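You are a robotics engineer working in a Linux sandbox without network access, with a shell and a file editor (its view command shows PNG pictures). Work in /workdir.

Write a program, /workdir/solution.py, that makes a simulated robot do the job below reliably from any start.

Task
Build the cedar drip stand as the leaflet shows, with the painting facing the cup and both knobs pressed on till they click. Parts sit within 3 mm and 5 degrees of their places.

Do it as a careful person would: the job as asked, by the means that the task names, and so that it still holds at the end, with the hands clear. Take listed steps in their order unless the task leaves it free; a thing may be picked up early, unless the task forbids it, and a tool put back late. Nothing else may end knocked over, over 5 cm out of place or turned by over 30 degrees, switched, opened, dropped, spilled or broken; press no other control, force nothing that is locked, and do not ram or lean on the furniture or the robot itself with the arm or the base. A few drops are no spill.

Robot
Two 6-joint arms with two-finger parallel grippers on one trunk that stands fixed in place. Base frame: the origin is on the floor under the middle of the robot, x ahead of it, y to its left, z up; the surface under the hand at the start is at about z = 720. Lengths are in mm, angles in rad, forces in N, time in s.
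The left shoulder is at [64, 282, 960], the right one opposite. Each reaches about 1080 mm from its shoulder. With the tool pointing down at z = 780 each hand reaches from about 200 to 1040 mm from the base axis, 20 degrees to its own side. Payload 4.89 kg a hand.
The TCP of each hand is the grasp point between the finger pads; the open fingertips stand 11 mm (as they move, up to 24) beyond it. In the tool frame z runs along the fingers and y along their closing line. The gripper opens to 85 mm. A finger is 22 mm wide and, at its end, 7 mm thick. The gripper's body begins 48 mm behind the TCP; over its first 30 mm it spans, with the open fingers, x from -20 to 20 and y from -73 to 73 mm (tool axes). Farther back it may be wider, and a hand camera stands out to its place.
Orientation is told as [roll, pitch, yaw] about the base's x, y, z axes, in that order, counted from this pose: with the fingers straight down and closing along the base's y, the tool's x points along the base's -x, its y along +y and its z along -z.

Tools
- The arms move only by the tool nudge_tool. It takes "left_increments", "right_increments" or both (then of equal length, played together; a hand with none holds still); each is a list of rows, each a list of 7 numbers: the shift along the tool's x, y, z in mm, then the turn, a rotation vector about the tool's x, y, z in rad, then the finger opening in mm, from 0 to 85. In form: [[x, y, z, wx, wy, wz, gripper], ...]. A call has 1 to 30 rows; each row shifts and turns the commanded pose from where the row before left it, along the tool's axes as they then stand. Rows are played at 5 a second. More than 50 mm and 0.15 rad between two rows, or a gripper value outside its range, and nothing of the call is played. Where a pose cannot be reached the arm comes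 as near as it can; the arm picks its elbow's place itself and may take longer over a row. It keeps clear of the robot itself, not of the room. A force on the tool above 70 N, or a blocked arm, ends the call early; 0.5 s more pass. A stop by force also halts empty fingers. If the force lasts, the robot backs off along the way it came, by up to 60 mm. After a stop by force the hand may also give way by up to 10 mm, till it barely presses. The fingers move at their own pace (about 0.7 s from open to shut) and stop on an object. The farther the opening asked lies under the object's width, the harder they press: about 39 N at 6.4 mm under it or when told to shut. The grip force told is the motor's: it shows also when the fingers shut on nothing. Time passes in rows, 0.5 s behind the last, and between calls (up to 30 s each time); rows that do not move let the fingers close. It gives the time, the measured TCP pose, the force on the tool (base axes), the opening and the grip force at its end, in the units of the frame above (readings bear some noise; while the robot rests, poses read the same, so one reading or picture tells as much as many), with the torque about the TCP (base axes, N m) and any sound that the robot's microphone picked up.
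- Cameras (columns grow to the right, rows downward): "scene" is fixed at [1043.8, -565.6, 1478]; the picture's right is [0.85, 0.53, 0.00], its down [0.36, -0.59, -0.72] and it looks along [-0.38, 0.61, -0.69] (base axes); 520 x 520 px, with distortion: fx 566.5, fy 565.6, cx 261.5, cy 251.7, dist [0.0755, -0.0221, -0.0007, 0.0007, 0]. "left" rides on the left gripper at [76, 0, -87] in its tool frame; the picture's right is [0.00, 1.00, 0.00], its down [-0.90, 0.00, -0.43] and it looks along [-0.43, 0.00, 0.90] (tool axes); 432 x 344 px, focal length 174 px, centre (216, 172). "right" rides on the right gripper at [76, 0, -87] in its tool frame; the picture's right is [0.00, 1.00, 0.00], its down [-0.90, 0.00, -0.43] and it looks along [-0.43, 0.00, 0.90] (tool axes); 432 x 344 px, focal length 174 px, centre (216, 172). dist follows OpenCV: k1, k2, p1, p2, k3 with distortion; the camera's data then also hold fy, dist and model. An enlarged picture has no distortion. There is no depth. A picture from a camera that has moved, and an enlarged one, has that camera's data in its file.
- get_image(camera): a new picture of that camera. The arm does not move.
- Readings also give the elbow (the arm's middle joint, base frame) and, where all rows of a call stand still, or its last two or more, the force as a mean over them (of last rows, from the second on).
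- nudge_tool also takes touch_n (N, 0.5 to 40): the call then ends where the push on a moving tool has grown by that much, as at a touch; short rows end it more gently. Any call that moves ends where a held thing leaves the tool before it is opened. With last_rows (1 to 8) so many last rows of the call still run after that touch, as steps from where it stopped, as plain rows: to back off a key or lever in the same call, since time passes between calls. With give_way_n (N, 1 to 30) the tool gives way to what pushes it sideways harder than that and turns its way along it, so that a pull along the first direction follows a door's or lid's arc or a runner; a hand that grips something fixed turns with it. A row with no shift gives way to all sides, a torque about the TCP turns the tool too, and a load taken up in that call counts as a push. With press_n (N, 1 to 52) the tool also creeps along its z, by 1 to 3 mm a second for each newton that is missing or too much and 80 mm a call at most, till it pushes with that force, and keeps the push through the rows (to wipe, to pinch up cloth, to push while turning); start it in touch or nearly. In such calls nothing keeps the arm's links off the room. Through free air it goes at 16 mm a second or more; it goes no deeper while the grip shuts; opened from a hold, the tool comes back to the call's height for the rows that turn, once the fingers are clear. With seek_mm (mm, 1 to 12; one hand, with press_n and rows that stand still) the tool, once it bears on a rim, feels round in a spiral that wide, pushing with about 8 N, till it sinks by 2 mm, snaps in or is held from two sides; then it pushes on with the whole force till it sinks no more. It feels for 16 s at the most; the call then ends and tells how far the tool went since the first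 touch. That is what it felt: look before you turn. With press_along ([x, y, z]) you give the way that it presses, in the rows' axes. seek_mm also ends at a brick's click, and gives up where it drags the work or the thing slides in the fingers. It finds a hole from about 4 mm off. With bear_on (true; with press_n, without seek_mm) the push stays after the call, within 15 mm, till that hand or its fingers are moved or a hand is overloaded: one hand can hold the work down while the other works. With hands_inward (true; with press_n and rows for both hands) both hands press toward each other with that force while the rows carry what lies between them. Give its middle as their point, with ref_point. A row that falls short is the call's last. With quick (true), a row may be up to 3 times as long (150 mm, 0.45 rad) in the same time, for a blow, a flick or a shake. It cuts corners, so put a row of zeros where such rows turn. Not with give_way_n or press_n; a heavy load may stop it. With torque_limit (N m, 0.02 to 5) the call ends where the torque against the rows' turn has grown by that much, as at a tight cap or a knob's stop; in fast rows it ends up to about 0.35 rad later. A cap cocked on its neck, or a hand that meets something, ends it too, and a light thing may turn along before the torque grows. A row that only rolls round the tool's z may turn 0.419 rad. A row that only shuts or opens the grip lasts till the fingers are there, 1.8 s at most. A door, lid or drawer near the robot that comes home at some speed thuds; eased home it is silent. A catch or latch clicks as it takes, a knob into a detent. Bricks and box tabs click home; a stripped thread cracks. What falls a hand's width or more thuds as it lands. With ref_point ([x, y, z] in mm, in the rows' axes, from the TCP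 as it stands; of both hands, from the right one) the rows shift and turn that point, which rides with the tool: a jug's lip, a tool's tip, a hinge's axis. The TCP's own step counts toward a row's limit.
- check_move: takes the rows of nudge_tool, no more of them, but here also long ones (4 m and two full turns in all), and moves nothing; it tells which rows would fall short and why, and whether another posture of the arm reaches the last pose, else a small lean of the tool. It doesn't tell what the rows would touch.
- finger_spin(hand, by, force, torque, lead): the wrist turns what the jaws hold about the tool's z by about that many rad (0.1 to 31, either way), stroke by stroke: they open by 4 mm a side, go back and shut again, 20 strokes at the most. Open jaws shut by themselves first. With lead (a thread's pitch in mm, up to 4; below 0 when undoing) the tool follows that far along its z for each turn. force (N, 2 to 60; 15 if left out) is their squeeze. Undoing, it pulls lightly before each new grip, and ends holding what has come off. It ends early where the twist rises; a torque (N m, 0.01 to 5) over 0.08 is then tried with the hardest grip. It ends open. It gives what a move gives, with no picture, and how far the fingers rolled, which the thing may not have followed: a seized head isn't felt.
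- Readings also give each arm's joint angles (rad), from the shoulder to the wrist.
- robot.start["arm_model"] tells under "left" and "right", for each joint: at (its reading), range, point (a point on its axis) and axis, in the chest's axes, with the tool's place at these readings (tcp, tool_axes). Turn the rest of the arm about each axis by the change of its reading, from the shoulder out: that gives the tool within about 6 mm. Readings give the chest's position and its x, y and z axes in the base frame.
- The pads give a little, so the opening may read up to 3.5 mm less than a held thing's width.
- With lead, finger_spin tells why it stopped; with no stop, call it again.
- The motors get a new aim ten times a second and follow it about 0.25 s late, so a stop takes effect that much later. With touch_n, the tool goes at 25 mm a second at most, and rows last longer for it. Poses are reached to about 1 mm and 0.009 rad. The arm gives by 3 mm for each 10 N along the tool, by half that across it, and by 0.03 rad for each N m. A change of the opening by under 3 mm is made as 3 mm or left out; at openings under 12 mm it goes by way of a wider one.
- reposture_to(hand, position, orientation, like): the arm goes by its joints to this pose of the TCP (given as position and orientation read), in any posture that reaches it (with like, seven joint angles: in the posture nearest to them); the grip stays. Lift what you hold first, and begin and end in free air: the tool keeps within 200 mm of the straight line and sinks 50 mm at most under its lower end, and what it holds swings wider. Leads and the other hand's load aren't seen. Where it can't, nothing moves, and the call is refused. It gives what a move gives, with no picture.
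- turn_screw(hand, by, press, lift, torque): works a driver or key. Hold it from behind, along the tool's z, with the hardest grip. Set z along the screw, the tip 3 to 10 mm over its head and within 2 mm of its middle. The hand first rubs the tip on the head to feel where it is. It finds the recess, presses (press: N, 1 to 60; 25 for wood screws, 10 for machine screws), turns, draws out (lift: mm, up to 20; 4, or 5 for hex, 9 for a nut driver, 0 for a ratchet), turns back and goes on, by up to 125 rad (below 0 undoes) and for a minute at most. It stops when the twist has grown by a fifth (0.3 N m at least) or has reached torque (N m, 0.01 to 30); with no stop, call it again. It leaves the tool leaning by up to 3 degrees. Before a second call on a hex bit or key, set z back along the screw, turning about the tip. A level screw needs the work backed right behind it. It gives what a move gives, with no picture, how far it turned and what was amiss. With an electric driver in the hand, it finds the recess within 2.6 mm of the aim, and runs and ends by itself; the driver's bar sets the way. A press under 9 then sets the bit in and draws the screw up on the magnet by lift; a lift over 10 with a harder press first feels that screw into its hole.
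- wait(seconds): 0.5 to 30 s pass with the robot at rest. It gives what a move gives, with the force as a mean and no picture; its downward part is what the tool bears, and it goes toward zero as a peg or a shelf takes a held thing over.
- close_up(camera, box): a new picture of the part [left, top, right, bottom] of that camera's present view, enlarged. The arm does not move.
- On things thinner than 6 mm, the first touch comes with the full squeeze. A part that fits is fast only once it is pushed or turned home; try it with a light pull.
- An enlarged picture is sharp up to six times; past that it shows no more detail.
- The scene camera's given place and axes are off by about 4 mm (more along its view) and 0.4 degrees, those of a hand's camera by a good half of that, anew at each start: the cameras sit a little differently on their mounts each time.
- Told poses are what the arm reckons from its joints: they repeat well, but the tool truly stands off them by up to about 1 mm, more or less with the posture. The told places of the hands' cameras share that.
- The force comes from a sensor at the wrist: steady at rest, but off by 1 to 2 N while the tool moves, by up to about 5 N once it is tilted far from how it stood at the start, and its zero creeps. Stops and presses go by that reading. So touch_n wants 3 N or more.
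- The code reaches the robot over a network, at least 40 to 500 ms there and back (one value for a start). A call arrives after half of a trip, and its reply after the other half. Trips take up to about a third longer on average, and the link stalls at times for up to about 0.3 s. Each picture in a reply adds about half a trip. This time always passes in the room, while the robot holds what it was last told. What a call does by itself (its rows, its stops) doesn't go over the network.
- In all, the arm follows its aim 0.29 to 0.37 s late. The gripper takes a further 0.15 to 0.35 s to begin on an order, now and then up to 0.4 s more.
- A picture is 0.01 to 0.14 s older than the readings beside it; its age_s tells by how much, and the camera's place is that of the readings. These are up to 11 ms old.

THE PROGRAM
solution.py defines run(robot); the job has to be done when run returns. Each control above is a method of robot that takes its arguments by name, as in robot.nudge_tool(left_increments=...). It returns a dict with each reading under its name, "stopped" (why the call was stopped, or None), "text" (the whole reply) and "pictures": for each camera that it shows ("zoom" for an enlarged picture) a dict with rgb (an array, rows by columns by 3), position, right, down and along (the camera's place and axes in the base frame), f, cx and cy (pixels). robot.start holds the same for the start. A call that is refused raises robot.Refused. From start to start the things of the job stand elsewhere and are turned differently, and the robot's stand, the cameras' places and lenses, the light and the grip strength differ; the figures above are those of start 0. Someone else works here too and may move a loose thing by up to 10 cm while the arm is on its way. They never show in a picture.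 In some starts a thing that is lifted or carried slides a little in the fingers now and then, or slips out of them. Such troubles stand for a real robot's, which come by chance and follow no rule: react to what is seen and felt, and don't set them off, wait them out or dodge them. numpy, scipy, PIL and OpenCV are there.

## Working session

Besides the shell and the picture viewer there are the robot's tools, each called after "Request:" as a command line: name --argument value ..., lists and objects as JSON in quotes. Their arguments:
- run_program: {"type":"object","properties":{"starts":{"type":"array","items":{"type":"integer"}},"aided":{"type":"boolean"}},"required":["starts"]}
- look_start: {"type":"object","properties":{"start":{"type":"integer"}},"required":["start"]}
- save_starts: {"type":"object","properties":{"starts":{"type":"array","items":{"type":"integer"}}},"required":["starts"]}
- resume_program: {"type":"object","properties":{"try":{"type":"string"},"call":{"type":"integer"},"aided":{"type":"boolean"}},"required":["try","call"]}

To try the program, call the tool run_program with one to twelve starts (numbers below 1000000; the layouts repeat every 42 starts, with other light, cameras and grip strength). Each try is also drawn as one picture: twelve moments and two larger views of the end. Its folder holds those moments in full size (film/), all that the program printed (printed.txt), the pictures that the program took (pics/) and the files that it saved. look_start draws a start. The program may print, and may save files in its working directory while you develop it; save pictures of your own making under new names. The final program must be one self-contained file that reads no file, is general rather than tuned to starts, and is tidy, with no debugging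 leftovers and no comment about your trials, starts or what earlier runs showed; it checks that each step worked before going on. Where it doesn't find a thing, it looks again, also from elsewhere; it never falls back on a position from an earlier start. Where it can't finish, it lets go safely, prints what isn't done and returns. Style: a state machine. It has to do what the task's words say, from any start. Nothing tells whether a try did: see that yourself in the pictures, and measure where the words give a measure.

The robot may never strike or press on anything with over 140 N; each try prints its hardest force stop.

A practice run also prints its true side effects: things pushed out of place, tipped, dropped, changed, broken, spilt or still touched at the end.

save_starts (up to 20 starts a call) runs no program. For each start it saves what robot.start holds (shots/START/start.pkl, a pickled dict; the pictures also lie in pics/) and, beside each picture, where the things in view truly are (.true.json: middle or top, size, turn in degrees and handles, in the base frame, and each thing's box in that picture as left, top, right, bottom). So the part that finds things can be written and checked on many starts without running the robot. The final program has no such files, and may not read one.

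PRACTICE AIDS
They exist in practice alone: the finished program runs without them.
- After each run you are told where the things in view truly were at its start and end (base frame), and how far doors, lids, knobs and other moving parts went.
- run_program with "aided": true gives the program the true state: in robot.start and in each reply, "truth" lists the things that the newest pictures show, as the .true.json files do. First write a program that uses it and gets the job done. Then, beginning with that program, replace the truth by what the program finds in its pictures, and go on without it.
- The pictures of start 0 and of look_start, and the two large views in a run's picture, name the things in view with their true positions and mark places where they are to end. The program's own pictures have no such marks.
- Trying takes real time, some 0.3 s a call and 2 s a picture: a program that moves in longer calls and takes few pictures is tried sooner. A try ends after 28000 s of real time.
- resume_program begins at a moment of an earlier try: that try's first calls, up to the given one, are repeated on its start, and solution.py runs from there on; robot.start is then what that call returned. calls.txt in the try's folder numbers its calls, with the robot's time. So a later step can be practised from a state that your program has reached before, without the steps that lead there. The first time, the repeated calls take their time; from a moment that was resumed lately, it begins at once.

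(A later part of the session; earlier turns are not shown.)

```bash
cd /workdir && cat src/30_vision.py
```

```text
# ---------------------------------------------------------------- pictures

EDGE_WEIGHTS = vec(1.0, 1.2, 0.5)


def ramp(x, low, high):
    return np.clip((x - low) / (high - low), 0, 1)


class View:
    """One undistorted picture with its camera's pose and what hides things from it."""

    def __init__(self, picture, tint=(0.0, 0.0)):
        self.T = pose(frame(picture["along"], picture["down"]), picture["position"])
        self.f, self.centre = picture["f"], vec(picture["cx"], picture["cy"])
        self.rgb = np.asarray(picture["rgb"], np.float32)
        self.size = vec(self.rgb.shape[1], self.rgb.shape[0])
        self.screens = Solids()
        smooth = cv2.GaussianBlur(self.rgb, (0, 0), 0.8)
        r, g, b = np.log(smooth + 6).transpose(2, 0, 1)
        self.light = smooth.mean(2)
        self.warmth, self.yellow = r - g, g - b
        self.balance(tint)
        layers = np.dstack([np.log(self.light + 15), self.redness, self.warmth])
        slope = np.sqrt(sum(g ** 2 for g in np.gradient(layers, axis=(0, 1))) @ EDGE_WEIGHTS / 2)
        self.grain = np.minimum(cv2.medianBlur(np.uint8(np.minimum(slope * 2000, 255)), 17) / np.float32(2000), 0.035)

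    def balance(self, tint):
        """Take a colour cast out."""
        self.warmth, self.yellow = self.warmth - float(tint[0]), self.yellow - float(tint[1])
        self.redness = self.warmth - 0.8 * self.yellow
        self.masks = {}

    @property
    def eye(self):
        return self.T[:3, 3]

    def project(self, points):
        """Pixels and depths of points."""
        local = apply(inv(self.T), points)
        depth = np.maximum(local[..., 2], 1.0)
        return self.centre - 0.5 + self.f * local[..., :2] / depth[..., None], depth

    def shows(self, points, margin=4, grow=2.0):
        pixels, depth = self.project(points)
        inside = ((pixels > margin) & (pixels < self.size - 1 - margin)).all(1) & (depth > 30)
        inside[inside] = ~self.screens.hide(self.eye, points[inside], grow)
        return inside

    def material(self, name):
        """How much each pixel looks like the material, from 0 to 1."""
        if name not in self.masks:
            if name == "cedar":
                mask = ramp(self.redness, 0.07, 0.17) * ramp(self.warmth, 0.3, 0.42)
            elif name == "dark":
                mask = ramp(self.redness, 0.03, 0.13) * ramp(self.light, 125, 85)
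            elif name == "dim":
                mask = np.maximum(self.material("dark"), ramp(self.light, 55, 40))
            elif name == "grey":
                mask = ramp(self.warmth + self.yellow, 0.85, 0.68) * ramp(self.light, 25, 45)
            elif name == "enamel":
                mask = 0.7 * ramp(self.warmth + self.yellow, 0.25, -0.1) + 0.3 * ramp(self.yellow, 0.45, 0.33)
            elif name == "pale":
                mask = ramp(self.warmth, 0.44, 0.37) * ramp(self.light, 25, 45)
            elif name == "wood":
                mask = ramp(self.yellow, 0.3, 0.4) * ramp(self.redness, 0.16, 0.1)
            else:
                mask = np.ones_like(self.light)
            self.masks[name] = mask.astype(np.float32)
        return self.masks[name]


def sample(image, pixels):
    """The image's values at an array of pixels with two leading axes."""
    pixels = pixels.astype(np.float32)
    return cv2.remap(image, pixels[..., 0], pixels[..., 1], cv2.INTER_LINEAR, borderMode=cv2.BORDER_REPLICATE)


class Traces:
    """A view's edge strength along the normals of a shape's edges, around one pose."""

    def __init__(self, shape, T, view, reach, pivot, screens):
        samples = shape.outline(apply(inv(T), view.eye))
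        points = apply(T, samples[:, 0])
        keep = view.shows(points) & ~screens.hide(view.eye, points, -0.8)
        self.samples, points = samples[keep], points[keep]
        self.count = len(points)
        if self.count < 4:
            self.count = 0
            return
        tangents, inwards = (self.samples[:, k] @ T[:3, :3].T for k in (1, 3))
        pixels, depth = view.project(points)
        along = unit(view.project(points + 0.1 * tangents)[0] - pixels)
        across = along[:, ::-1] * vec(1, -1)
        into = view.project(points + 0.1 * inwards)[0] - pixels
        across *= np.where((across * into).sum(1) < 0, -1, 1)[:, None]
        self.pixels, self.across, self.scale = pixels, across, view.f / depth
        pull = np.column_stack([across, -((pixels + 0.5 - view.centre) * across).sum(1) / view.f])
        pull = pull @ inv(view.T)[:3, :3] @ T[:3, :3] * self.scale[:, None]
        self.slopes = np.hstack([pull, np.cross(self.samples[:, 0] - pivot, pull)])
        self.half = int(np.clip(reach * np.median(self.scale), 3, 60)) + 4
        steps = np.arange(-self.half, self.half + 1.0)
        grid = pixels[:, None] + across[:, None] * steps[:, None]
        layers = np.dstack([view.light, view.redness, view.warmth, view.material(shape.material)])
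        trace = sum(sample(layers, grid + k * along[:, None]) for k in (-1.5, 0, 1.5)) / 3
        change = np.gradient(trace[..., :3], axis=1)
        change[..., 0] /= ndimage.uniform_filter1d(trace[..., 0], 9, axis=1) + 15
        self.strength = np.sqrt(change ** 2 @ EDGE_WEIGHTS)
        inside = np.maximum(np.roll(trace[..., 3], -2, 1), np.roll(trace[..., 3], -3, 1))
        peak = (self.strength >= np.roll(self.strength, 1, 1)) & (self.strength > np.roll(self.strength, -1, 1))
        peak[:, :2] = peak[:, -3:] = False
        self.peaks = peak * ramp(self.strength - 1.2 * sample(view.grain, grid), 0.003, 0.025) * (0.15 + 0.85 * inside)
        self.peaks *= 0.7 + 0.3 * ramp(self.strength, 0.03, 0.12)
        before, after = np.roll(self.strength, 1, 1), np.roll(self.strength, -1, 1)
        bend = np.minimum(before + after - 2 * self.strength, -1e-6)
        self.places = steps + np.clip(0.5 * (before - after) / bend, -0.5, 0.5)

    def support(self, moves, width):
        """For each small move of the shape, how much edge lies under its samples."""
        steps = np.arange(-self.half, self.half + 1.0)
        field = np.zeros_like(self.peaks)
        spread = max(width * np.median(self.scale), 0.8)
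        for k in range(-int(2 * spread), int(2 * spread) + 1):
            near = abs(steps - k) <= self.half
            field = np.maximum(field, np.roll(self.peaks, k, 1) * near * np.exp(-0.5 * (k / spread) ** 2))
        index = np.clip(np.rint(moves @ self.slopes.T).astype(int) + self.half, 0, 2 * self.half)
        return field[np.arange(self.count), index].sum(1)

    def match(self, move, width):
        """For each sample the offset of its likeliest edge, in pixels, and a weight."""
        spread = np.maximum(width * self.scale, 0.9)[:, None]
        miss = (self.places - (self.slopes @ move)[:, None]) / spread
        weights = self.peaks / (1 + miss ** 2) ** 2
        best = np.arange(self.count), weights.argmax(1)
        return self.places[best], weights[best]


class Fit:
    """A fitted pose, with the share and the number of edge samples that agree."""

    def __init__(self, T, share=0.0, count=0, least=1.0):
        self.T, self.share, self.count = T, share, count
        self.good = share >= least and count >= 20

    def worth(self):
        """Agreeing samples less those that disagree, to choose between fits."""
        return self.count * (self.share - 0.38)


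def nudged(T, move, pivot):
    R = turn(move[3:])
    return T @ pose(R, move[:3] + pivot - R @ pivot)


def fit(shape, T, views, shift, angle, screens=Solids(), pivot=None, tries=1200):
    """Fit the shape's pose to the views, starting from T.

    `shift` (mm) and `angle` (degrees) tell how far off T may be along and about the
    shape's own axes; a 3x3 `shift` or `angle` gives other axes as its columns.
    """
    centres = shape.solids.poses[:, :3, 3]
    pivot = centres[0] if pivot is None else np.asarray(pivot, float)
    basis = np.zeros((6, 6))
    for k, spread in ((0, shift), (3, rad(angle))):
        basis[k:k + 3, k:k + 3] = spread if np.ndim(spread) == 2 else np.eye(3) * spread
    extent = np.linalg.norm(shape.samples[:, 0] - pivot, axis=1).max()
    reach = 1.3 * np.hypot(np.linalg.norm(basis[:3], axis=0).max(),
                           extent * np.linalg.norm(basis[3:], axis=0).max())
    state, result = np.zeros(6), Fit(T)
    for stage, width in enumerate((max(reach / 6, 0.5), max(reach / 14, 0.35), 0.3, 0.2)):
        now = nudged(T, basis @ state, pivot)
        traces = [Traces(shape, now, v, max(reach / 3 ** stage, 1.5), pivot, screens) for v in views]
        traces = [t for t in traces if t.count]
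        if not traces:
            return Fit(T)
        step = np.zeros(6)
        if stage < 2 and tries:
            for scatter in (0.55 / 3 ** stage, 0.2 / 3 ** stage):
                steps = step + RANDOM.normal(size=(tries, 6)) * scatter * RANDOM.uniform(0.2, 1.2, (tries, 1))
                steps[0] = step
                score = sum(t.support(steps @ basis.T, width) for t in traces)
                step = steps[np.argmax(score * (1 - 0.02 * ((state + steps) ** 2).sum(1)))]
        for _ in range(8):
            A, b = np.eye(6) * 4.0, -4.0 * state
            for t in traces:
                offsets, weights = t.match(basis @ step, width)
                J = t.slopes @ basis
                weights = weights / (1.0 + (0.5 * t.scale) ** 2)
                A, b = A + J.T @ (J * weights[:, None]), b + J.T @ (weights * offsets)
            step = np.linalg.solve(A, b)
        state = state + step
        agreement = np.concatenate([t.match(basis @ step, 0.6)[1] for t in traces])
        share = np.minimum(agreement / 0.5, 1).mean()
        result = Fit(nudged(T, basis @ state, pivot), share, len(agreement), shape.least)
    return result


class Subject:
    """A shape in the pose where it is thought to be, with all else that may hide it."""

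    def __init__(self, shape, T, screens):
        self.shape, self.T, self.screens = shape, T, screens

    def visible(self, eye, centre, radius):
        """The points of its edges, around the centre, that show from the eye."""
        points = apply(self.T, self.shape.outline(apply(inv(self.T), eye))[:, 0])
        points = points[np.linalg.norm(points - centre, axis=1) < radius]
        return points[~self.screens.hide(eye, points, -0.8)]

    def fit(self, views, shift, angle, pivot, starts=None):
        """The fit, from one or several starting poses, that explains the most of what is seen."""
        fits = [fit(self.shape, T, views, shift, angle, self.screens, pivot, 800) for T in starts or [self.T]]
        fits = sorted(fits, key=lambda f: -f.worth())[:5]
        if starts:
            fits = [fit(self.shape, f.T, views, np.multiply(shift, 0.3), np.multiply(angle, 0.3), self.screens, pivot, 400)
                    for f in fits]
        return max(fits, key=Fit.worth)


CELL = 4.0
GRID = np.stack(np.meshgrid(np.arange(300, 1164, CELL), np.arange(-760, 704, CELL)), -1)
CELLS = GRID.reshape(-1, 2)


def colour_cast(views):
    """How far the table's wood is off its true colour in these views."""
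    points = np.insert(GRID[60:-60:3, 40:160:3].reshape(-1, 2), 2, TABLE, 1)
    colours = np.vstack([sample(np.dstack([v.warmth, v.yellow, v.material("wood")]),
                                v.project(points[v.shows(points)])[0][None])[0] for v in views])
    wood = colours[colours[:, 2] > 0.5, :2]
    return np.median(wood, 0) - vec(0.44, 0.54) if len(wood) > 100 else np.zeros(2)


def level_map(views, material, z, screens=Solids()):
    """For each cell of the grid at this height, how well all views agree on the material."""
    points = np.insert(GRID, 2, z, -1)
    coarse = points[::2, ::2].reshape(-1, 3)
    total, count = np.zeros(GRID.shape[:2]), np.zeros(GRID.shape[:2])
    for view in views:
        seen = view.shows(coarse)
        seen[seen] = ~screens.hide(view.eye, coarse[seen])
        seen = seen.reshape(len(GRID) // 2, -1).repeat(2, 0).repeat(2, 1)
        total += seen * np.log(sample(view.material(material), view.project(points)[0]) + 0.08)
        count += seen
    return np.where(count > 0, np.exp(total / np.maximum(count, 1)) - 0.08, 0).astype(np.float32)


def footprints(field, solids, rest, yaws, region, count):
    """The best (score, pose) at which the solids, lying as `rest`, match a level map."""
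    lying = solids.placed(rest)
    half = int((np.hypot(*lying.poses[:, :2, 3].T) + np.linalg.norm(lying.halves, axis=1)).max() / CELL) + 4
    ticks = np.arange(-half, half + 1) * CELL
    points = np.insert(np.stack(np.meshgrid(ticks, ticks), -1).reshape(-1, 2), 2, 0.0, 1)
    inside = lying.hide(vec(0, 0, 1e5), points).reshape(len(ticks), -1)
    around = ndimage.binary_dilation(inside, iterations=4) & ~ndimage.binary_dilation(inside)
    kernel = (inside / inside.sum() - around / around.sum()).astype(np.float32)
    turned = [cv2.warpAffine(kernel, cv2.getRotationMatrix2D((half, half), -yaw, 1), kernel.shape) for yaw in yaws]
    scores = np.array([cv2.filter2D(field, -1, k) * region for k in turned])
    highest = np.array([cv2.dilate(layer, np.ones((7, 7))) for layer in scores])
    highest = np.maximum(highest, np.maximum(np.roll(highest, 1, 0), np.roll(highest, -1, 0)))
    peaks = np.argwhere((scores == highest) & (scores > 0.08))
    peaks = peaks[np.argsort(-scores[tuple(peaks.T)])[:count]]
    return [(scores[k, i, j], at(*GRID[i, j], 0, yaws[k]) @ rest) for k, i, j in peaks]


def blobs(field, inner, outer, region, count):
    """The best (score, place) at which a level map has a round patch with nothing like it around."""
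    ticks = np.arange(-outer - 12, outer + 13, CELL)
    offsets = ticks + 1j * ticks[:, None]
    ring = (abs(offsets) >= outer) & (abs(offsets) <= outer + 12)
    masks = [abs(offsets) <= inner] + [ring & (np.angle(offsets, True) % 360 // 60 == k) for k in range(6)]
    inside, *around = (cv2.filter2D(field, -1, np.float32(mask / mask.sum())) for mask in masks)
    scores = (inside - 0.6 * np.mean(around, 0) - 0.4 * np.max(around, 0)) * region
    peaks = np.argwhere((scores == cv2.dilate(scores, np.ones((7, 7)))) & (scores > 0.05))
    return [(scores[i, j], GRID[i, j]) for i, j in sorted(peaks, key=lambda peak: -scores[tuple(peak)])[:count]]


def thickest(views, material, near):
    """The point, close to the given one, around which the views show the most of the material."""
    offsets = np.array(list(itertools.product(np.arange(-15, 16, 1.5), repeat=3)))
    score = -(offsets ** 2).sum(1) / 4000
    for view in views:
        blurred = cv2.GaussianBlur(view.material(material), (0, 0), 7 * view.f / view.project(near)[1])
        score = score + sample(blurred, view.project(near + offsets)[0][None])[0]
    return near + offsets[score.argmax()]


def strangeness(view, known):
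    """For each pixel, how unlike it is to the known solid that it ought to show, and that solid's depth."""
    pixels = np.stack(np.meshgrid(*(np.arange(0.5, n, 2) for n in view.size)), -1)
    rays = np.insert((pixels + 0.5 - view.centre) / view.f, 2, 1.0, -1).reshape(-1, 3)
    hits = np.insert(known.hits(view.eye, apply(view.T, rays)), 0, 1e4, 0)
    owner, depth = (np.kron(a.reshape(pixels.shape[:2]), np.ones((2, 2))) for a in (hits.argmin(0), hits.min(0)))
    colours, strange = np.dstack([view.warmth, view.redness, np.log(view.light + 10)]), np.zeros_like(view.light)
    for k in np.unique(owner):
        warmth, redness, light = (colours[owner == k] - np.median(colours[owner == k], 0)).T
        strange[owner == k] = np.maximum(ramp(np.hypot(warmth, 0.7 * redness), 0.04, 0.1), ramp(light, 0.2, 0.45))
    return strange, depth.astype(np.float32)


class Hull:
    """The space above the table, with how well the views agree that something unknown fills each place."""

    STEP, LOW, HIGH = 6.0, vec(300, -760, TABLE - 15), vec(1164, 704, TABLE + 290)

    def __init__(self, views, known, material):
        points = np.stack(np.meshgrid(*map(np.arange, self.LOW, self.HIGH, [self.STEP] * 3), indexing="ij"), -1)
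        flat, total, count = points.reshape(len(points), -1, 3), 0.5 * np.log(0.1), 0.5
        for view in views:
            pixels, depth = view.project(flat)
            strange, limit = strangeness(view, known + view.screens)
            strange, limit = sample(strange * view.material(material), pixels), sample(limit, pixels)
            seen = (depth < limit + 2) & (depth > 30) & (limit < 2000) & (abs(pixels - view.size / 2) < view.size / 2).all(-1)
            total, count = total + seen * np.log(strange + 0.1), count + seen
        self.values = ((np.exp(total / count) - 0.1) * (count > 2)).reshape(points.shape[:3])

    def at(self, points):
        cells = np.rint((points - self.LOW) / self.STEP).astype(int).clip(0, np.subtract(self.values.shape, 1))
        return self.values[cells[..., 0], cells[..., 1], cells[..., 2]]

    def lumps(self, count):
        """The middles of the largest unknown things."""
        mass = ndimage.gaussian_filter(self.values ** 2, 22 / self.STEP)
        peaks = np.argwhere((mass == ndimage.maximum_filter(mass, 7)) & (mass > 0.01))
        return self.LOW + self.STEP * peaks[np.argsort(-mass[tuple(peaks.T)])[:count]]

    def lodge(self, inside, around, middle, swarms=24, size=250):
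        """(Score, pose) near the middle in which the one set of points lies in the hull and the other does not."""
        turns, places = Rotation.random(swarms, RANDOM).as_matrix(), np.tile(middle, (swarms, 1))
        for spread in (2.5, 2.0, 1.3, 0.8, 0.8, 0.5, 0.5, 0.3, 0.3):
            moves = RANDOM.normal(size=(swarms * size, 6)) * spread * (np.arange(swarms * size) % size > 0)[:, None]
            turns = Rotation.from_rotvec(0.3 * moves[:, 3:]).as_matrix() @ turns.repeat(size, 0)
            places = 9.0 * moves[:, :3] + places.repeat(size, 0)
            filled, spare = (self.at(points @ turns.transpose(0, 2, 1) + places[:, None]).mean(1) for points in (inside, around))
            scores = filled - 0.6 * spare
            best = scores.reshape(swarms, size).argmax(1) + size * np.arange(swarms)
            turns, places = turns[best], places[best]
        return list(zip(scores[best], map(pose, turns, places)))
```

```bash
cd /workdir && cat src/40_arm.py src/50_parts.py
```

```text
# ---------------------------------------------------------------- the arms

UPPER_ARM, FOREARM, WRIST_SIDE, WRIST_LINK, TOOL_LENGTH = 425.0, 392.0, 134.0, 100.0, 242.0
FULL_OPEN = 85.0
PALM = Solids.box((-20, 20), (-38, 38), (-110, -48))


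def fingertip(opening):
    """How far the fingertips stand beyond the TCP."""
    return np.interp(opening, (0, 25, 40, 62, 72, 85), (24.4, 24.4, 22.9, 19.0, 16.0, 11.4))


def bar(a, b, half_width):
    """A link of the fingers between two points of the tool's y-z plane."""
    along = pose(frame(b - a, np.cross(b - a, EX)), a)
    return Solids.box((-half_width, half_width), (-6, 6), (-5, np.linalg.norm(b - a) + 5), along)


def finger_solids(opening):
    """The pads, and the parallel links that carry them."""
    tip, y = fingertip(opening), opening / 2
    swing = np.degrees(np.arcsin((y - 5.4) / 57.2))
    link, inner, outer = about(EX, -swing) @ vec(0, 0, 57.2), vec(0, 12.7, -76.6), vec(0, 30.6, -83.1)
    knuckle = outer + about(EX, 40.5 - swing) @ vec(0, 31.5, -3.8)
    pads = Solids.box((-11, 11), (y, y + 7), (tip - 38, tip)) + Solids.box((-8, 8), (y + 7, y + 13), (tip - 38, tip - 6))
    links = (bar(inner, inner + link, 19.5) + bar(outer, knuckle, 14) + bar(knuckle, outer + link, 14)
             + Solids.box((-14, 14), (y + 3, y + 26), (tip - 56, tip - 38)))
    return pads + pads.placed(at(0, 0, 0, 180)), links + links.placed(at(0, 0, 0, 180))


def hand_solids(mount):
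    """The hand's rigid parts: palm, body, the camera on its stalk and the box opposite."""
    return (PALM + Solids.cylinder(42, (-200, -104))
            + Solids.box((-55, -27), (-15, 15), (-123, -85))
            + Solids.box((-14, 14), (-14, 14), (-28, 0), mount)
            + Solids.box((36, 72), (-8, 8), (-128, -100)))


class Kinematics:
    """One arm, elbow up and wrist down. Joints: swing, shoulder, elbow, pitch, lean, roll."""

    def __init__(self, foot):
        self.foot = np.asarray(foot, float)
        self.side = -np.sign(self.foot[1])

    def joints(self, T, slack=6.0):
        """The joints for a tool pose, or None where it is out of reach by `slack`."""
        z = T[:3, 2]
        wrist = T[:3, 3] - TOOL_LENGTH * z - self.foot
        spread = np.hypot(wrist[0], wrist[1])
        if spread < 2 * WRIST_SIDE:
            return None
        swing = np.arctan2(wrist[1], wrist[0]) - np.arcsin(self.side * WRIST_SIDE / spread)
        ahead, across = vec(np.cos(swing), np.sin(swing), 0), vec(-np.sin(swing), np.cos(swing), 0)
        lean, pitch = np.arcsin(np.clip(z @ across, -1, 1)), np.arctan2(z @ ahead, -z[2])
        link = np.cos(pitch) * ahead + np.sin(pitch) * EZ
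        roll = np.arctan2(T[:3, 1] @ link, -T[:3, 0] @ link)
        r, h = wrist @ ahead - WRIST_LINK * np.cos(pitch), wrist[2] - WRIST_LINK * np.sin(pitch)
        span = np.hypot(r, h)
        if span > UPPER_ARM + FOREARM - slack or span < 200 or abs(lean) > 1.3:
            return None
        if abs(roll) > 3.05 - 0.01 * slack or not -1.3 < pitch < 1.5:
            return None
        elbow = np.arccos(np.clip((span ** 2 - UPPER_ARM ** 2 - FOREARM ** 2) / (2 * UPPER_ARM * FOREARM), -1, 1))
        shoulder = np.arctan2(h, r) + np.arctan2(FOREARM * np.sin(elbow), UPPER_ARM + FOREARM * np.cos(elbow))
        return vec(swing, shoulder, elbow, pitch, lean, roll)

    def spare(self, q):
        """How much farther the arm could stretch."""
        return UPPER_ARM + FOREARM - abs(UPPER_ARM + FOREARM * np.exp(1j * q[2]))

    def chain(self, q):
        """The tool's pose and the arm's links as (start, end, radius)."""
        swing, shoulder, elbow, pitch, lean, roll = q
        ahead, across = vec(np.cos(swing), np.sin(swing), 0), vec(-np.sin(swing), np.cos(swing), 0)
        inward = self.side * across

        def slope(angle):
            return np.cos(angle) * ahead + np.sin(angle) * EZ

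        bend = self.foot + UPPER_ARM * slope(shoulder)
        end = bend + FOREARM * slope(shoulder - elbow)
        knuckle, link = end + WRIST_SIDE * inward, slope(pitch)
        wrist = knuckle + WRIST_LINK * link
        z = np.cos(lean) * slope(pitch - np.pi / 2) + np.sin(lean) * across
        x = -np.cos(roll) * link - np.sin(roll) * np.cross(z, link)
        tool = pose(np.column_stack([x, np.cross(z, x), z]), wrist + TOOL_LENGTH * z)
        links = [(self.foot + 138 * inward, bend + 138 * inward, 62), (bend, end, 50),
                 (end - 20 * inward, knuckle, 48), (knuckle - 25 * link, wrist, 46),
                 (wrist - 25 * z, wrist + 50 * z, 46)]
        return tool, links

    def link_balls(self, q):
        return np.array([[*(a + (b - a) * t), r] for a, b, r in self.chain(q)[1]
                         for t in np.linspace(0, 1, int(np.linalg.norm(b - a) / 40) + 2)])

    def link_solids(self, q):
        solids = Solids()
        for a, b, r in self.chain(q)[1]:
            along = pose(frame(b - a, vec(0.3, 0.5, 0.8)), a)
            solids += Solids.cylinder(r, (-0.7 * r, np.linalg.norm(b - a) + 0.7 * r), along)
        return solids


def make_pads():
    """The open finger pads in the tool's frame, by which a hand's camera is set right."""
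    s = Shape("any", 1.0, 0.65)
    for k in (1, -1):
        s.line((11, k * 44.0, -23), (11, k * 44.0, 5), EX, k * EY)
        s.line((11, k * 49.1, -23), (11, k * 49.1, 5), EX, -k * EY)
        s.line((-10.8, k * 42.5, -23), (-10.8, k * 42.5, 5), -k * EY, EX)
        s.line((-6, k * 42.5, 11.0), (6, k * 42.5, 11.0), -k * EY, -EZ, 0.5)
        s.line((11, k * 44.5, -26.45), (11, k * 48.7, -26.45), EX, EZ, 0.3)
        s.line((9.8, k * 44.5, 9.4), (9.8, k * 48.7, 9.4), EX, -EZ, 0.3)
    s.solid(Solids.box((-11, 11), (-42, 42), (-20, 11)), screen=False)
    return s


PADS = make_pads()


class Arm:
    """One arm with its hand and camera: what it was told, what it reads and what it holds."""

    def __init__(self, robot, name, readings):
        self.robot, self.name, self.readings = robot, name, readings
        foot = vec(*readings["chest position"]) + readings["arm_model"][name]["point"][0]
        self.kinematics = Kinematics(foot)
        self.aim, self.grip = self.T, FULL_OPEN
        picture = robot.start["pictures"][name]
        self.mount = inv(self.T) @ View(picture).T
        self.focal, self.centre = picture["f"], vec(picture["cx"], picture["cy"])
        self.size = vec(*picture["rgb"].shape[1::-1])
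        self.body = hand_solids(self.mount)
        self.body_balls = balls(self.body, 14)
        self.finger_balls = {}
        self.tint, self.calibrated, self.heard_click = np.zeros(2), False, False
        self.park = self.kinematics.joints(pose(DOWN, (450, 1.25 * foot[1], 1190)))

    def reading(self, key):
        return self.readings[f"{self.name}_{key}"]

    @property
    def T(self):
        R = Rotation.from_euler("xyz", self.reading("orientation")).as_matrix() @ DOWN
        return pose(R, self.reading("position"))

    @property
    def opening(self):
        return self.reading("opening")

    @property
    def grips(self):
        """Whether something keeps the fingers from shutting as far as they were told."""
        return self.opening > self.grip + 2.5

    def note(self, reply):
        self.readings.update(reply)
        self.heard_click |= any(sound in str(reply.get("heard")) for sound in ("snap", "click"))
        return reply

    @property
    def joints(self):
        return self.kinematics.joints(self.aim, -20.0)

    def balls_at(self, opening):
        """Balls that line the pads, and the rest of the hand, with the room that each should keep."""
        key = round(opening)
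        if key not in self.finger_balls:
            pads, links = finger_solids(key)
            self.finger_balls[key] = (balls(pads, 3.5) + vec(0, 0, 0, 1.5),
                                      np.vstack([balls(links, 7), self.body_balls]) + vec(0, 0, 0, 3.5))
        return self.finger_balls[key]

    def room(self, q, opening, obstacles, load=np.zeros((0, 4))):
        """The least spare room around the arm, the hand and its load at these joints."""
        hand = moved_balls(self.kinematics.chain(q)[0], np.vstack([*self.balls_at(opening), load]))
        lining = np.vstack([hand, self.kinematics.link_balls(q) + vec(0, 0, 0, 12.0)])
        return obstacles.room(lining)

    def ease(self, poses, opening, obstacles, load=np.zeros((0, 4))):
        """A cost for taking these poses: infinite where one is out of reach or collides."""
        joints = [self.kinematics.joints(T, 10.0) for T in poses]
        if any(q is None for q in joints) or np.ptp([q[5] for q in joints]) > 2:
            return np.inf
        room = 10.0
        for q in joints:
            room = min(room, self.room(q, opening, obstacles, load))
            if room < 0:
                return np.inf
        return (10.0 - room) / 12 + max(40 - min(map(self.kinematics.spare, joints)), 0) / 80

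    def solids_at(self, q, opening):
        pads, links = finger_solids(opening)
        return (pads + links + self.body).placed(self.kinematics.chain(q)[0]) + self.kinematics.link_solids(q)

    def solids(self, own_view=False):
        """The arm as it stands; for its own camera, only what lies before the lens."""
        if not own_view:
            return self.solids_at(self.joints, self.opening)
        pads, links = finger_solids(self.opening)
        return (pads + links + PALM).placed(self.T)

    def play(self, poses, grip=None, step=45.0, angle=0.13, **options):
        """Move through the poses in straight lines; returns the last reply."""
        self.grip = self.grip if grip is None else float(np.clip(grip, 0, FULL_OPEN))
        track = [self.aim]
        for goal in poses:
            start = track[-1]
            distance, degrees = gap(start, goal)
            n = int(np.ceil(max(distance / step, rad(degrees) / angle, 1e-9)))
            track += [blend(start, goal, (i + 1) / n) for i in range(n)]
        for first in range(0, len(track) - 1, 30):
            piece = track[first:first + 31]
            steps = [inv(a) @ b for a, b in zip(piece, piece[1:])]
            rows = [[*map(float, s[:3, 3]), *map(float, turn_of(s[:3, :3])), self.grip] for s in steps]
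            reply = self.note(self.robot.nudge_tool(**{f"{self.name}_increments": rows}, **options))
            self.aim = piece[-1]
            if reply["stopped"]:
                between = [blend(a, b, t) for a, b in zip(piece, piece[1:]) for t in np.linspace(0, 1, 11)]
                self.aim = min(between, key=lambda T: np.dot(gap(T, self.T), (1, 2)))
                break
        distance, degrees = gap(self.aim, self.T)
        if {"press_n", "give_way_n"} & set(options) or distance > 12 or degrees > 4:
            self.aim = self.T
        elif not options:
            self.aim = blend(self.aim, self.T, 0.3)
        return reply

    def reach(self, T, tolerance=0.3):
        """Come to the pose closely, trying again where the joints' steps leave an error."""
        self.play([T])
        for _ in range(5):
            error = T[:3, 3] - self.T[:3, 3]
            if np.hypot(error[0], error[1]) < tolerance:
                break
            self.play([pose(T[:3, :3] @ turn(RANDOM.normal(size=3) * 0.001), self.aim[:3, 3] + 0.6 * error)])

    def set_fingers(self, opening):
        return self.play([self.aim], opening)

    def sees(self, point):
        """Whether the point lies well within the camera's picture."""
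        local = apply(inv(self.T @ self.mount), point)
        return (abs(local[:2]) * self.focal < 0.45 * self.size * local[2]).all()

    def window(self, points, border):
        """The box of the camera's picture that holds the points."""
        local = apply(inv(self.T @ self.mount), points)
        pixels = self.centre + self.focal * local[:, :2] / np.maximum(local[:, 2:], 20)
        return enclosing_box(pixels, self.size, border * self.focal / max(np.median(local[:, 2]), 50))

    def picture(self, points=None, border=8.0):
        """A picture of the whole view, or one enlarged around the points."""
        if points is None:
            picture = self.robot.get_image(camera=self.name)["pictures"][self.name]
        else:
            picture = self.robot.close_up(camera=self.name, box=self.window(points, border))["pictures"]["zoom"]
        view = View(picture, self.tint)
        view.T, view.screens = self.T @ self.mount, self.solids(own_view=True)
        return view

    def calibrate(self):
        """Find where the camera truly sits, from the open fingers that it sees."""
        views = [self.picture(apply(self.T, list(itertools.product((-11, 11), (42 * k, 50 * k), (-26, 12)))), 7)
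                 for k in (1, -1)]
        for view in views:
            view.T, view.screens = self.mount, Solids()
        found = fit(PADS, np.eye(4), views, 5.0, 0.3, pivot=self.mount[:3, 3], tries=4000)
        self.calibrated = found.good
        if self.calibrated:
            self.mount = inv(found.T) @ self.mount


def enclosing_box(pixels, size, border):
    """A box of the picture's proportions around the pixels, for six times at the most."""
    low, high = np.clip(pixels.min(0) - border, 0, size), np.clip(pixels.max(0) + border, 0, size)
    half = size / 2 * np.clip(((high - low) / size).max(), 1 / 6, 1)
    middle = np.clip((low + high) / 2, half, size - half)
    return [round(float(x), 1) for x in (*(middle - half), *(middle + half))]


# ---------------------------------------------------------------- the parts

class Grasp:
    """The tool's pose in a part's frame, with the width between the pads."""

    def __init__(self, T, width, cost, play):
        self.T, self.width, self.cost = T, width, cost
        self.opening = min(width + 2 * play, FULL_OPEN)


def grasps_at(point, toward, closing, width, depth, cost=0.0, play=8.0, low_camera=0.0):
    """A grasp, both ways round, whose pads meet the part at `point`, `depth` beyond the TCP."""
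    axes = [frame(toward, side * closing) for side in (1, -1)]
    return [Grasp(pose(R, point - depth * R[:, 2]), width, cost + low_camera * R[2, 0], play) for R in axes]


def slanted(azimuth, tilt):
    """Approach and closing directions for a tool that leans from the part's z toward the azimuth."""
    R = about(EZ, azimuth)
    return R @ about(EY, tilt) @ -EZ, R @ EY


def base_grasps():
    """By the outside of the ring, with the weight hanging along the closing line."""
    return grasps_at(vec(0, CUP_Y, 1), -EZ, EY, 2 * RING_RADIUS, fingertip(2 * RING_RADIUS), play=5.0)


def post_grasps():
    found = []
    for azimuth, tilt, height, out in itertools.product(
            (0, 90, 180, 270), (38, 46, 55, 70, 90, 110, 130), (135, 110, 70, 30), (4, 12)):
        cost = abs(tilt - 46) / 40 + out / 30 + abs(height - 110) / 100 + 2.0 * (height < 100)
        found += grasps_at(about(EZ, azimuth) @ vec(out, 0, height), *slanted(azimuth, tilt),
                           24.0 if azimuth % 180 else 40.0, 8.0, cost, 6.0, low_camera=0.2)
    return found


def panel_grasps():
    found = []
    for x, tilt in itertools.product((-16, 0, 16), (-30, -20, -10, 0, 10, 20, 30)):
        found += grasps_at(vec(x, 0, PANEL_HEIGHT), *slanted(0, tilt), 6.0, 0.0, abs(x) / 30 + abs(tilt) / 40)
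    return found


def cup_grasps():
    """Across it near the rim or the foot; failing that, by its wall."""
    found = []
    for azimuth, tilt in itertools.product(range(0, 360, 15), (0, 15, 30, 50, 70, 90, 110, 130, 155, 180)):
        height, depth = (52, 6.0) if tilt < 45 else (44, 10.0) if tilt < 100 else (14, 10.0)
        found += grasps_at(vec(0, 0, height), *slanted(azimuth, tilt), 50 + height / 8, depth, abs(tilt - 15) / 50)
        if tilt < 45:
            found += grasps_at(about(EZ, azimuth) @ vec(0, 25.6, CUP_HEIGHT), *slanted(azimuth, tilt), 4.5, 6.0, 3.0, 6.0)
    return found


def top_grasps():
    """One finger in the big hole and one on the edge, at the back, a side or the front."""
    found = []
    for azimuth, edge, cost in ((90, 94.0, 0.0), (0, 85.0, 0.3), (180, 85.0, 0.3), (270, 46.0, 0.8)):
        out = about(EZ, azimuth) @ EX
        for tilt, tips in itertools.product((-24, -12, 0, 12, 24), (-2.0, 5.0)):
            inner = np.sqrt(SOCK_HOLE_RADIUS ** 2 - (11 + abs(tilt) / 8) ** 2)
            toward = about(out, tilt) @ -EZ
            point = vec(0, CUP_Y, 7) + out * (inner + edge) / 2
            depth = fingertip(edge - inner) + (tips - 7) / np.cos(rad(tilt))
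            found += grasps_at(point, toward, out, edge - inner, depth, cost + abs(tilt) / 30 + (tips + 2) / 7, 6.0)
    return found


def knob_grasps():
    """Across it, deep or with the very fingertips; failing that, end to end or with the pads' sides."""
    found = []
    for azimuth, tilt in itertools.product(range(0, 360, 15), (0, 25, 50, 62, 75, 90, 110, 128, 155, 180)):
        slant, cost = slanted(azimuth, tilt), max(tilt - 65, 0) / 40
        if 45 < tilt < 135:
            found += grasps_at(vec(0, 0, 18), *slant, 24.0, 20.0 - 4.0 * np.sin(rad(tilt)) ** 4, cost, 6.5)
            found += grasps_at(vec(0, 0, 18), *slant, 24.0, 22.0, cost + 1.5, 4.0)
        else:
            found += grasps_at(vec(0, 0, 18), *slant, 24.0, 14.0, cost, 6.5)
            found += grasps_at(vec(0, 0, 18), *slant, 24.0, 19.0, cost + 1.5, 4.0)
        if tilt == 90:
            found += grasps_at(vec(0, 0, 16), slant[0], EZ, KNOB_HEIGHT, 18.0, 3.5, 5.0)
    return found + [Grasp(grasp.T @ at(x, 0, 0), grasp.width, grasp.cost + 2.0, 4.0)
                    for grasp in found[::2] + found[1::2] if grasp.cost >= 1.5 for x in (-6, 6)]


def sock_grasps():
    """Across the handle, from any side."""
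    found = []
    for tilt, roll, depth in itertools.product((-30, -15, 0, 20, 40, 60), range(-175, 180, 25), (14.0, 20.0)):
        toward, closing = (about(EY, roll) @ v for v in slanted(270, tilt))
        cost = abs(tilt - 10) / 60 + abs(roll) / 50 + (depth - 14) / 6
        found += grasps_at(vec(0, -70, 7), toward, closing, 14.0, depth, cost)
    return found


def corners(x, y, z):
    return np.array(list(itertools.product(x, y, z)), float)


class Kind:
    """What is known about one sort of part.

    colour  the material by which it is sought
    rests   the poses in which it can lie on a level surface at z = 0
    twins   moves of the part in its own frame that a first look cannot tell apart
    joint   points around the piece of it that goes into the stand
    entry   how far above its seat it first meets the stand
    lift    how far it is lifted straight up from where it lies
    spins   the turns about its axis with which it fits its seat alike
    deck    the height of its top face, if a small part could come to lie on that
    stores  the holders that the trays have for it, as (tray, pose on that tray)
    """

    def __init__(self, shape, colour, grasps, rests, twins, joint, entry, lift, spins=(0,), stores=(), deck=None):
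        self.shape, self.colour, self.rests, self.twins = shape, colour, rests, twins
        self.joint, self.entry, self.lift, self.spins, self.stores = joint, entry, lift, spins, stores
        self.round, self.deck = len(spins) > 2, deck
        self.grasps = sorted(grasps, key=lambda grasp: grasp.cost)
        self.balls = balls(shape.solids, 8)
        low, high = (self.balls[:, :3] - self.balls[:, 3:]).min(0), (self.balls[:, :3] + self.balls[:, 3:]).max(0)
        self.corners, self.middle = corners(*zip(low, high)), (low + high) / 2

    def grounded(self, R, floor):
        """The pose with this turn in which it touches the floor, its middle over the origin."""
        lowest = ((self.balls[:, :3] @ R.T)[:, 2] - self.balls[:, 3]).min()
        return pose(R, vec(0, 0, floor - lowest) - R @ self.middle * (1, 1, 0))

    def levelled(self, T):
        """A round part's pose with its spin chosen so that its y axis points up where it lies."""
        if not self.round:
            return T
        return pose(frame(T[:3, 2], EZ if 25 < tilt_of(T) < 155 else EY), T[:3, 3])


def turned_about(point, R):
    return pose(R, point - R @ point)


def on_its_side(height, tilt=90.0, spin=0.0):
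    return pose(about(EX, tilt) @ about(EZ, spin), (0, 0, height))


def resting(up, height):
    """The pose in which this direction of a part points up."""
    return pose(frame(up, EY).T, (0, 0, height))


SAME, HALF_TURN, ALL_ROUND = np.eye(4), at(0, 0, 0, 180), range(0, 360, 15)
END_FOR_END = turned_about(vec(0, 0, POST_LENGTH / 2), about(EX, 180))
QUARTER_TURNS = [turned_about(vec(0, 0, PANEL_HEIGHT / 2), about(EY, angle)) for angle in range(0, 360, 90)]
KINDS = {
    "base": Kind(BASE, "cedar", base_grasps(), [at(0, 0, BASE_HEIGHT)], [SAME, HALF_TURN],
                 corners((-85, 85), (-70, 70), (0,)), 0.0, 6.0, deck=0.0),
    "post": Kind(POST, "cedar", post_grasps(), [on_its_side(20), on_its_side(12, spin=90)],
                 [SAME, HALF_TURN, END_FOR_END, END_FOR_END @ HALF_TURN],
                 corners((-12, 12), (-20, 20), (-TENON_LENGTH, 12)), TENON_LENGTH, 50.0,
                 stores=[(0, pose(frame(-EX, -EZ), (94, y, 28))) for y in (-19, -82)]),
    "panel": Kind(PANEL, "pale", panel_grasps(), [on_its_side(3)], QUARTER_TURNS[:2] + [T @ HALF_TURN for T in QUARTER_TURNS[:2]],
                  corners((-66, 66), (-12, 12), (0, 25)), POST_LENGTH, 35.0, stores=[(0, at(-60, 70, 0, 180))]),
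    "cup": Kind(CUP, "enamel", cup_grasps(), [SAME, on_its_side(24.7, 86.5)], [SAME],
                corners((-30, 30), (-30, 30), (0, 50)), RING_HEIGHT, 40.0, ALL_ROUND),
    "top": Kind(TOP, "cedar", top_grasps(), [SAME], [SAME],
                corners((-75, 75), (0, 40), (0, TOP_THICKNESS)), PIN_LENGTH, 35.0, stores=[(1, at(70, 0, 12, 90))],
                deck=TOP_THICKNESS),
    "knob": Kind(KNOB, "dark", knob_grasps(), [SAME, on_its_side(11.2, 86.0)], [SAME],
                 corners((-14, 14), (-14, 14), (0, KNOB_HEIGHT)), PIN_LENGTH - TOP_THICKNESS, 35.0, ALL_ROUND),
    "sock": Kind(SOCK, "pale", sock_grasps(),
                 [resting((side * 0.87, 0.36, 0.35), 35.4) for side in (1, -1)] + [resting((0, -0.06, -1), 8.3)],
                 [at(0, 0, 0, yaw) for yaw in range(0, 360, 20)],
                 corners((-38, 38), (-88, 38), (0, 10)), SOCK_DEPTH, SOCK_DEPTH + 22,
                 stores=[(1, at(-90, -65, HOLDER_HEIGHT, 180))]),
}


class Part:
    """One part: its seat in the base's frame, where it is, and whether it is built in."""

    def __init__(self, name, kind, seat):
        self.name, self.kind, self.seat = name, KINDS[kind], seat
        self.T, self.done, self.grasped, self.excused = None, False, 0, 0

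    def solids(self):
        return self.kind.shape.solids.placed(self.T)


def leaflet_steps():
    """The parts in the order in which the leaflet builds them in."""
    deck = POST_LENGTH + TOP_THICKNESS
    return [Part("base", "base", SAME),
            Part("first post", "post", at(-POST_X, POST_Y, 0)),
            Part("second post", "post", at(POST_X, POST_Y, 0, 180)),
            Part("panel", "panel", at(0, POST_Y, 0)),
            Part("cup", "cup", at(0, CUP_Y, 0)),
            Part("top board", "top", at(0, 0, POST_LENGTH)),
            Part("first knob", "knob", at(-POST_X, POST_Y, deck)),
            Part("second knob", "knob", at(POST_X, POST_Y, deck)),
            Part("sock", "sock", at(0, CUP_Y, deck))]
```

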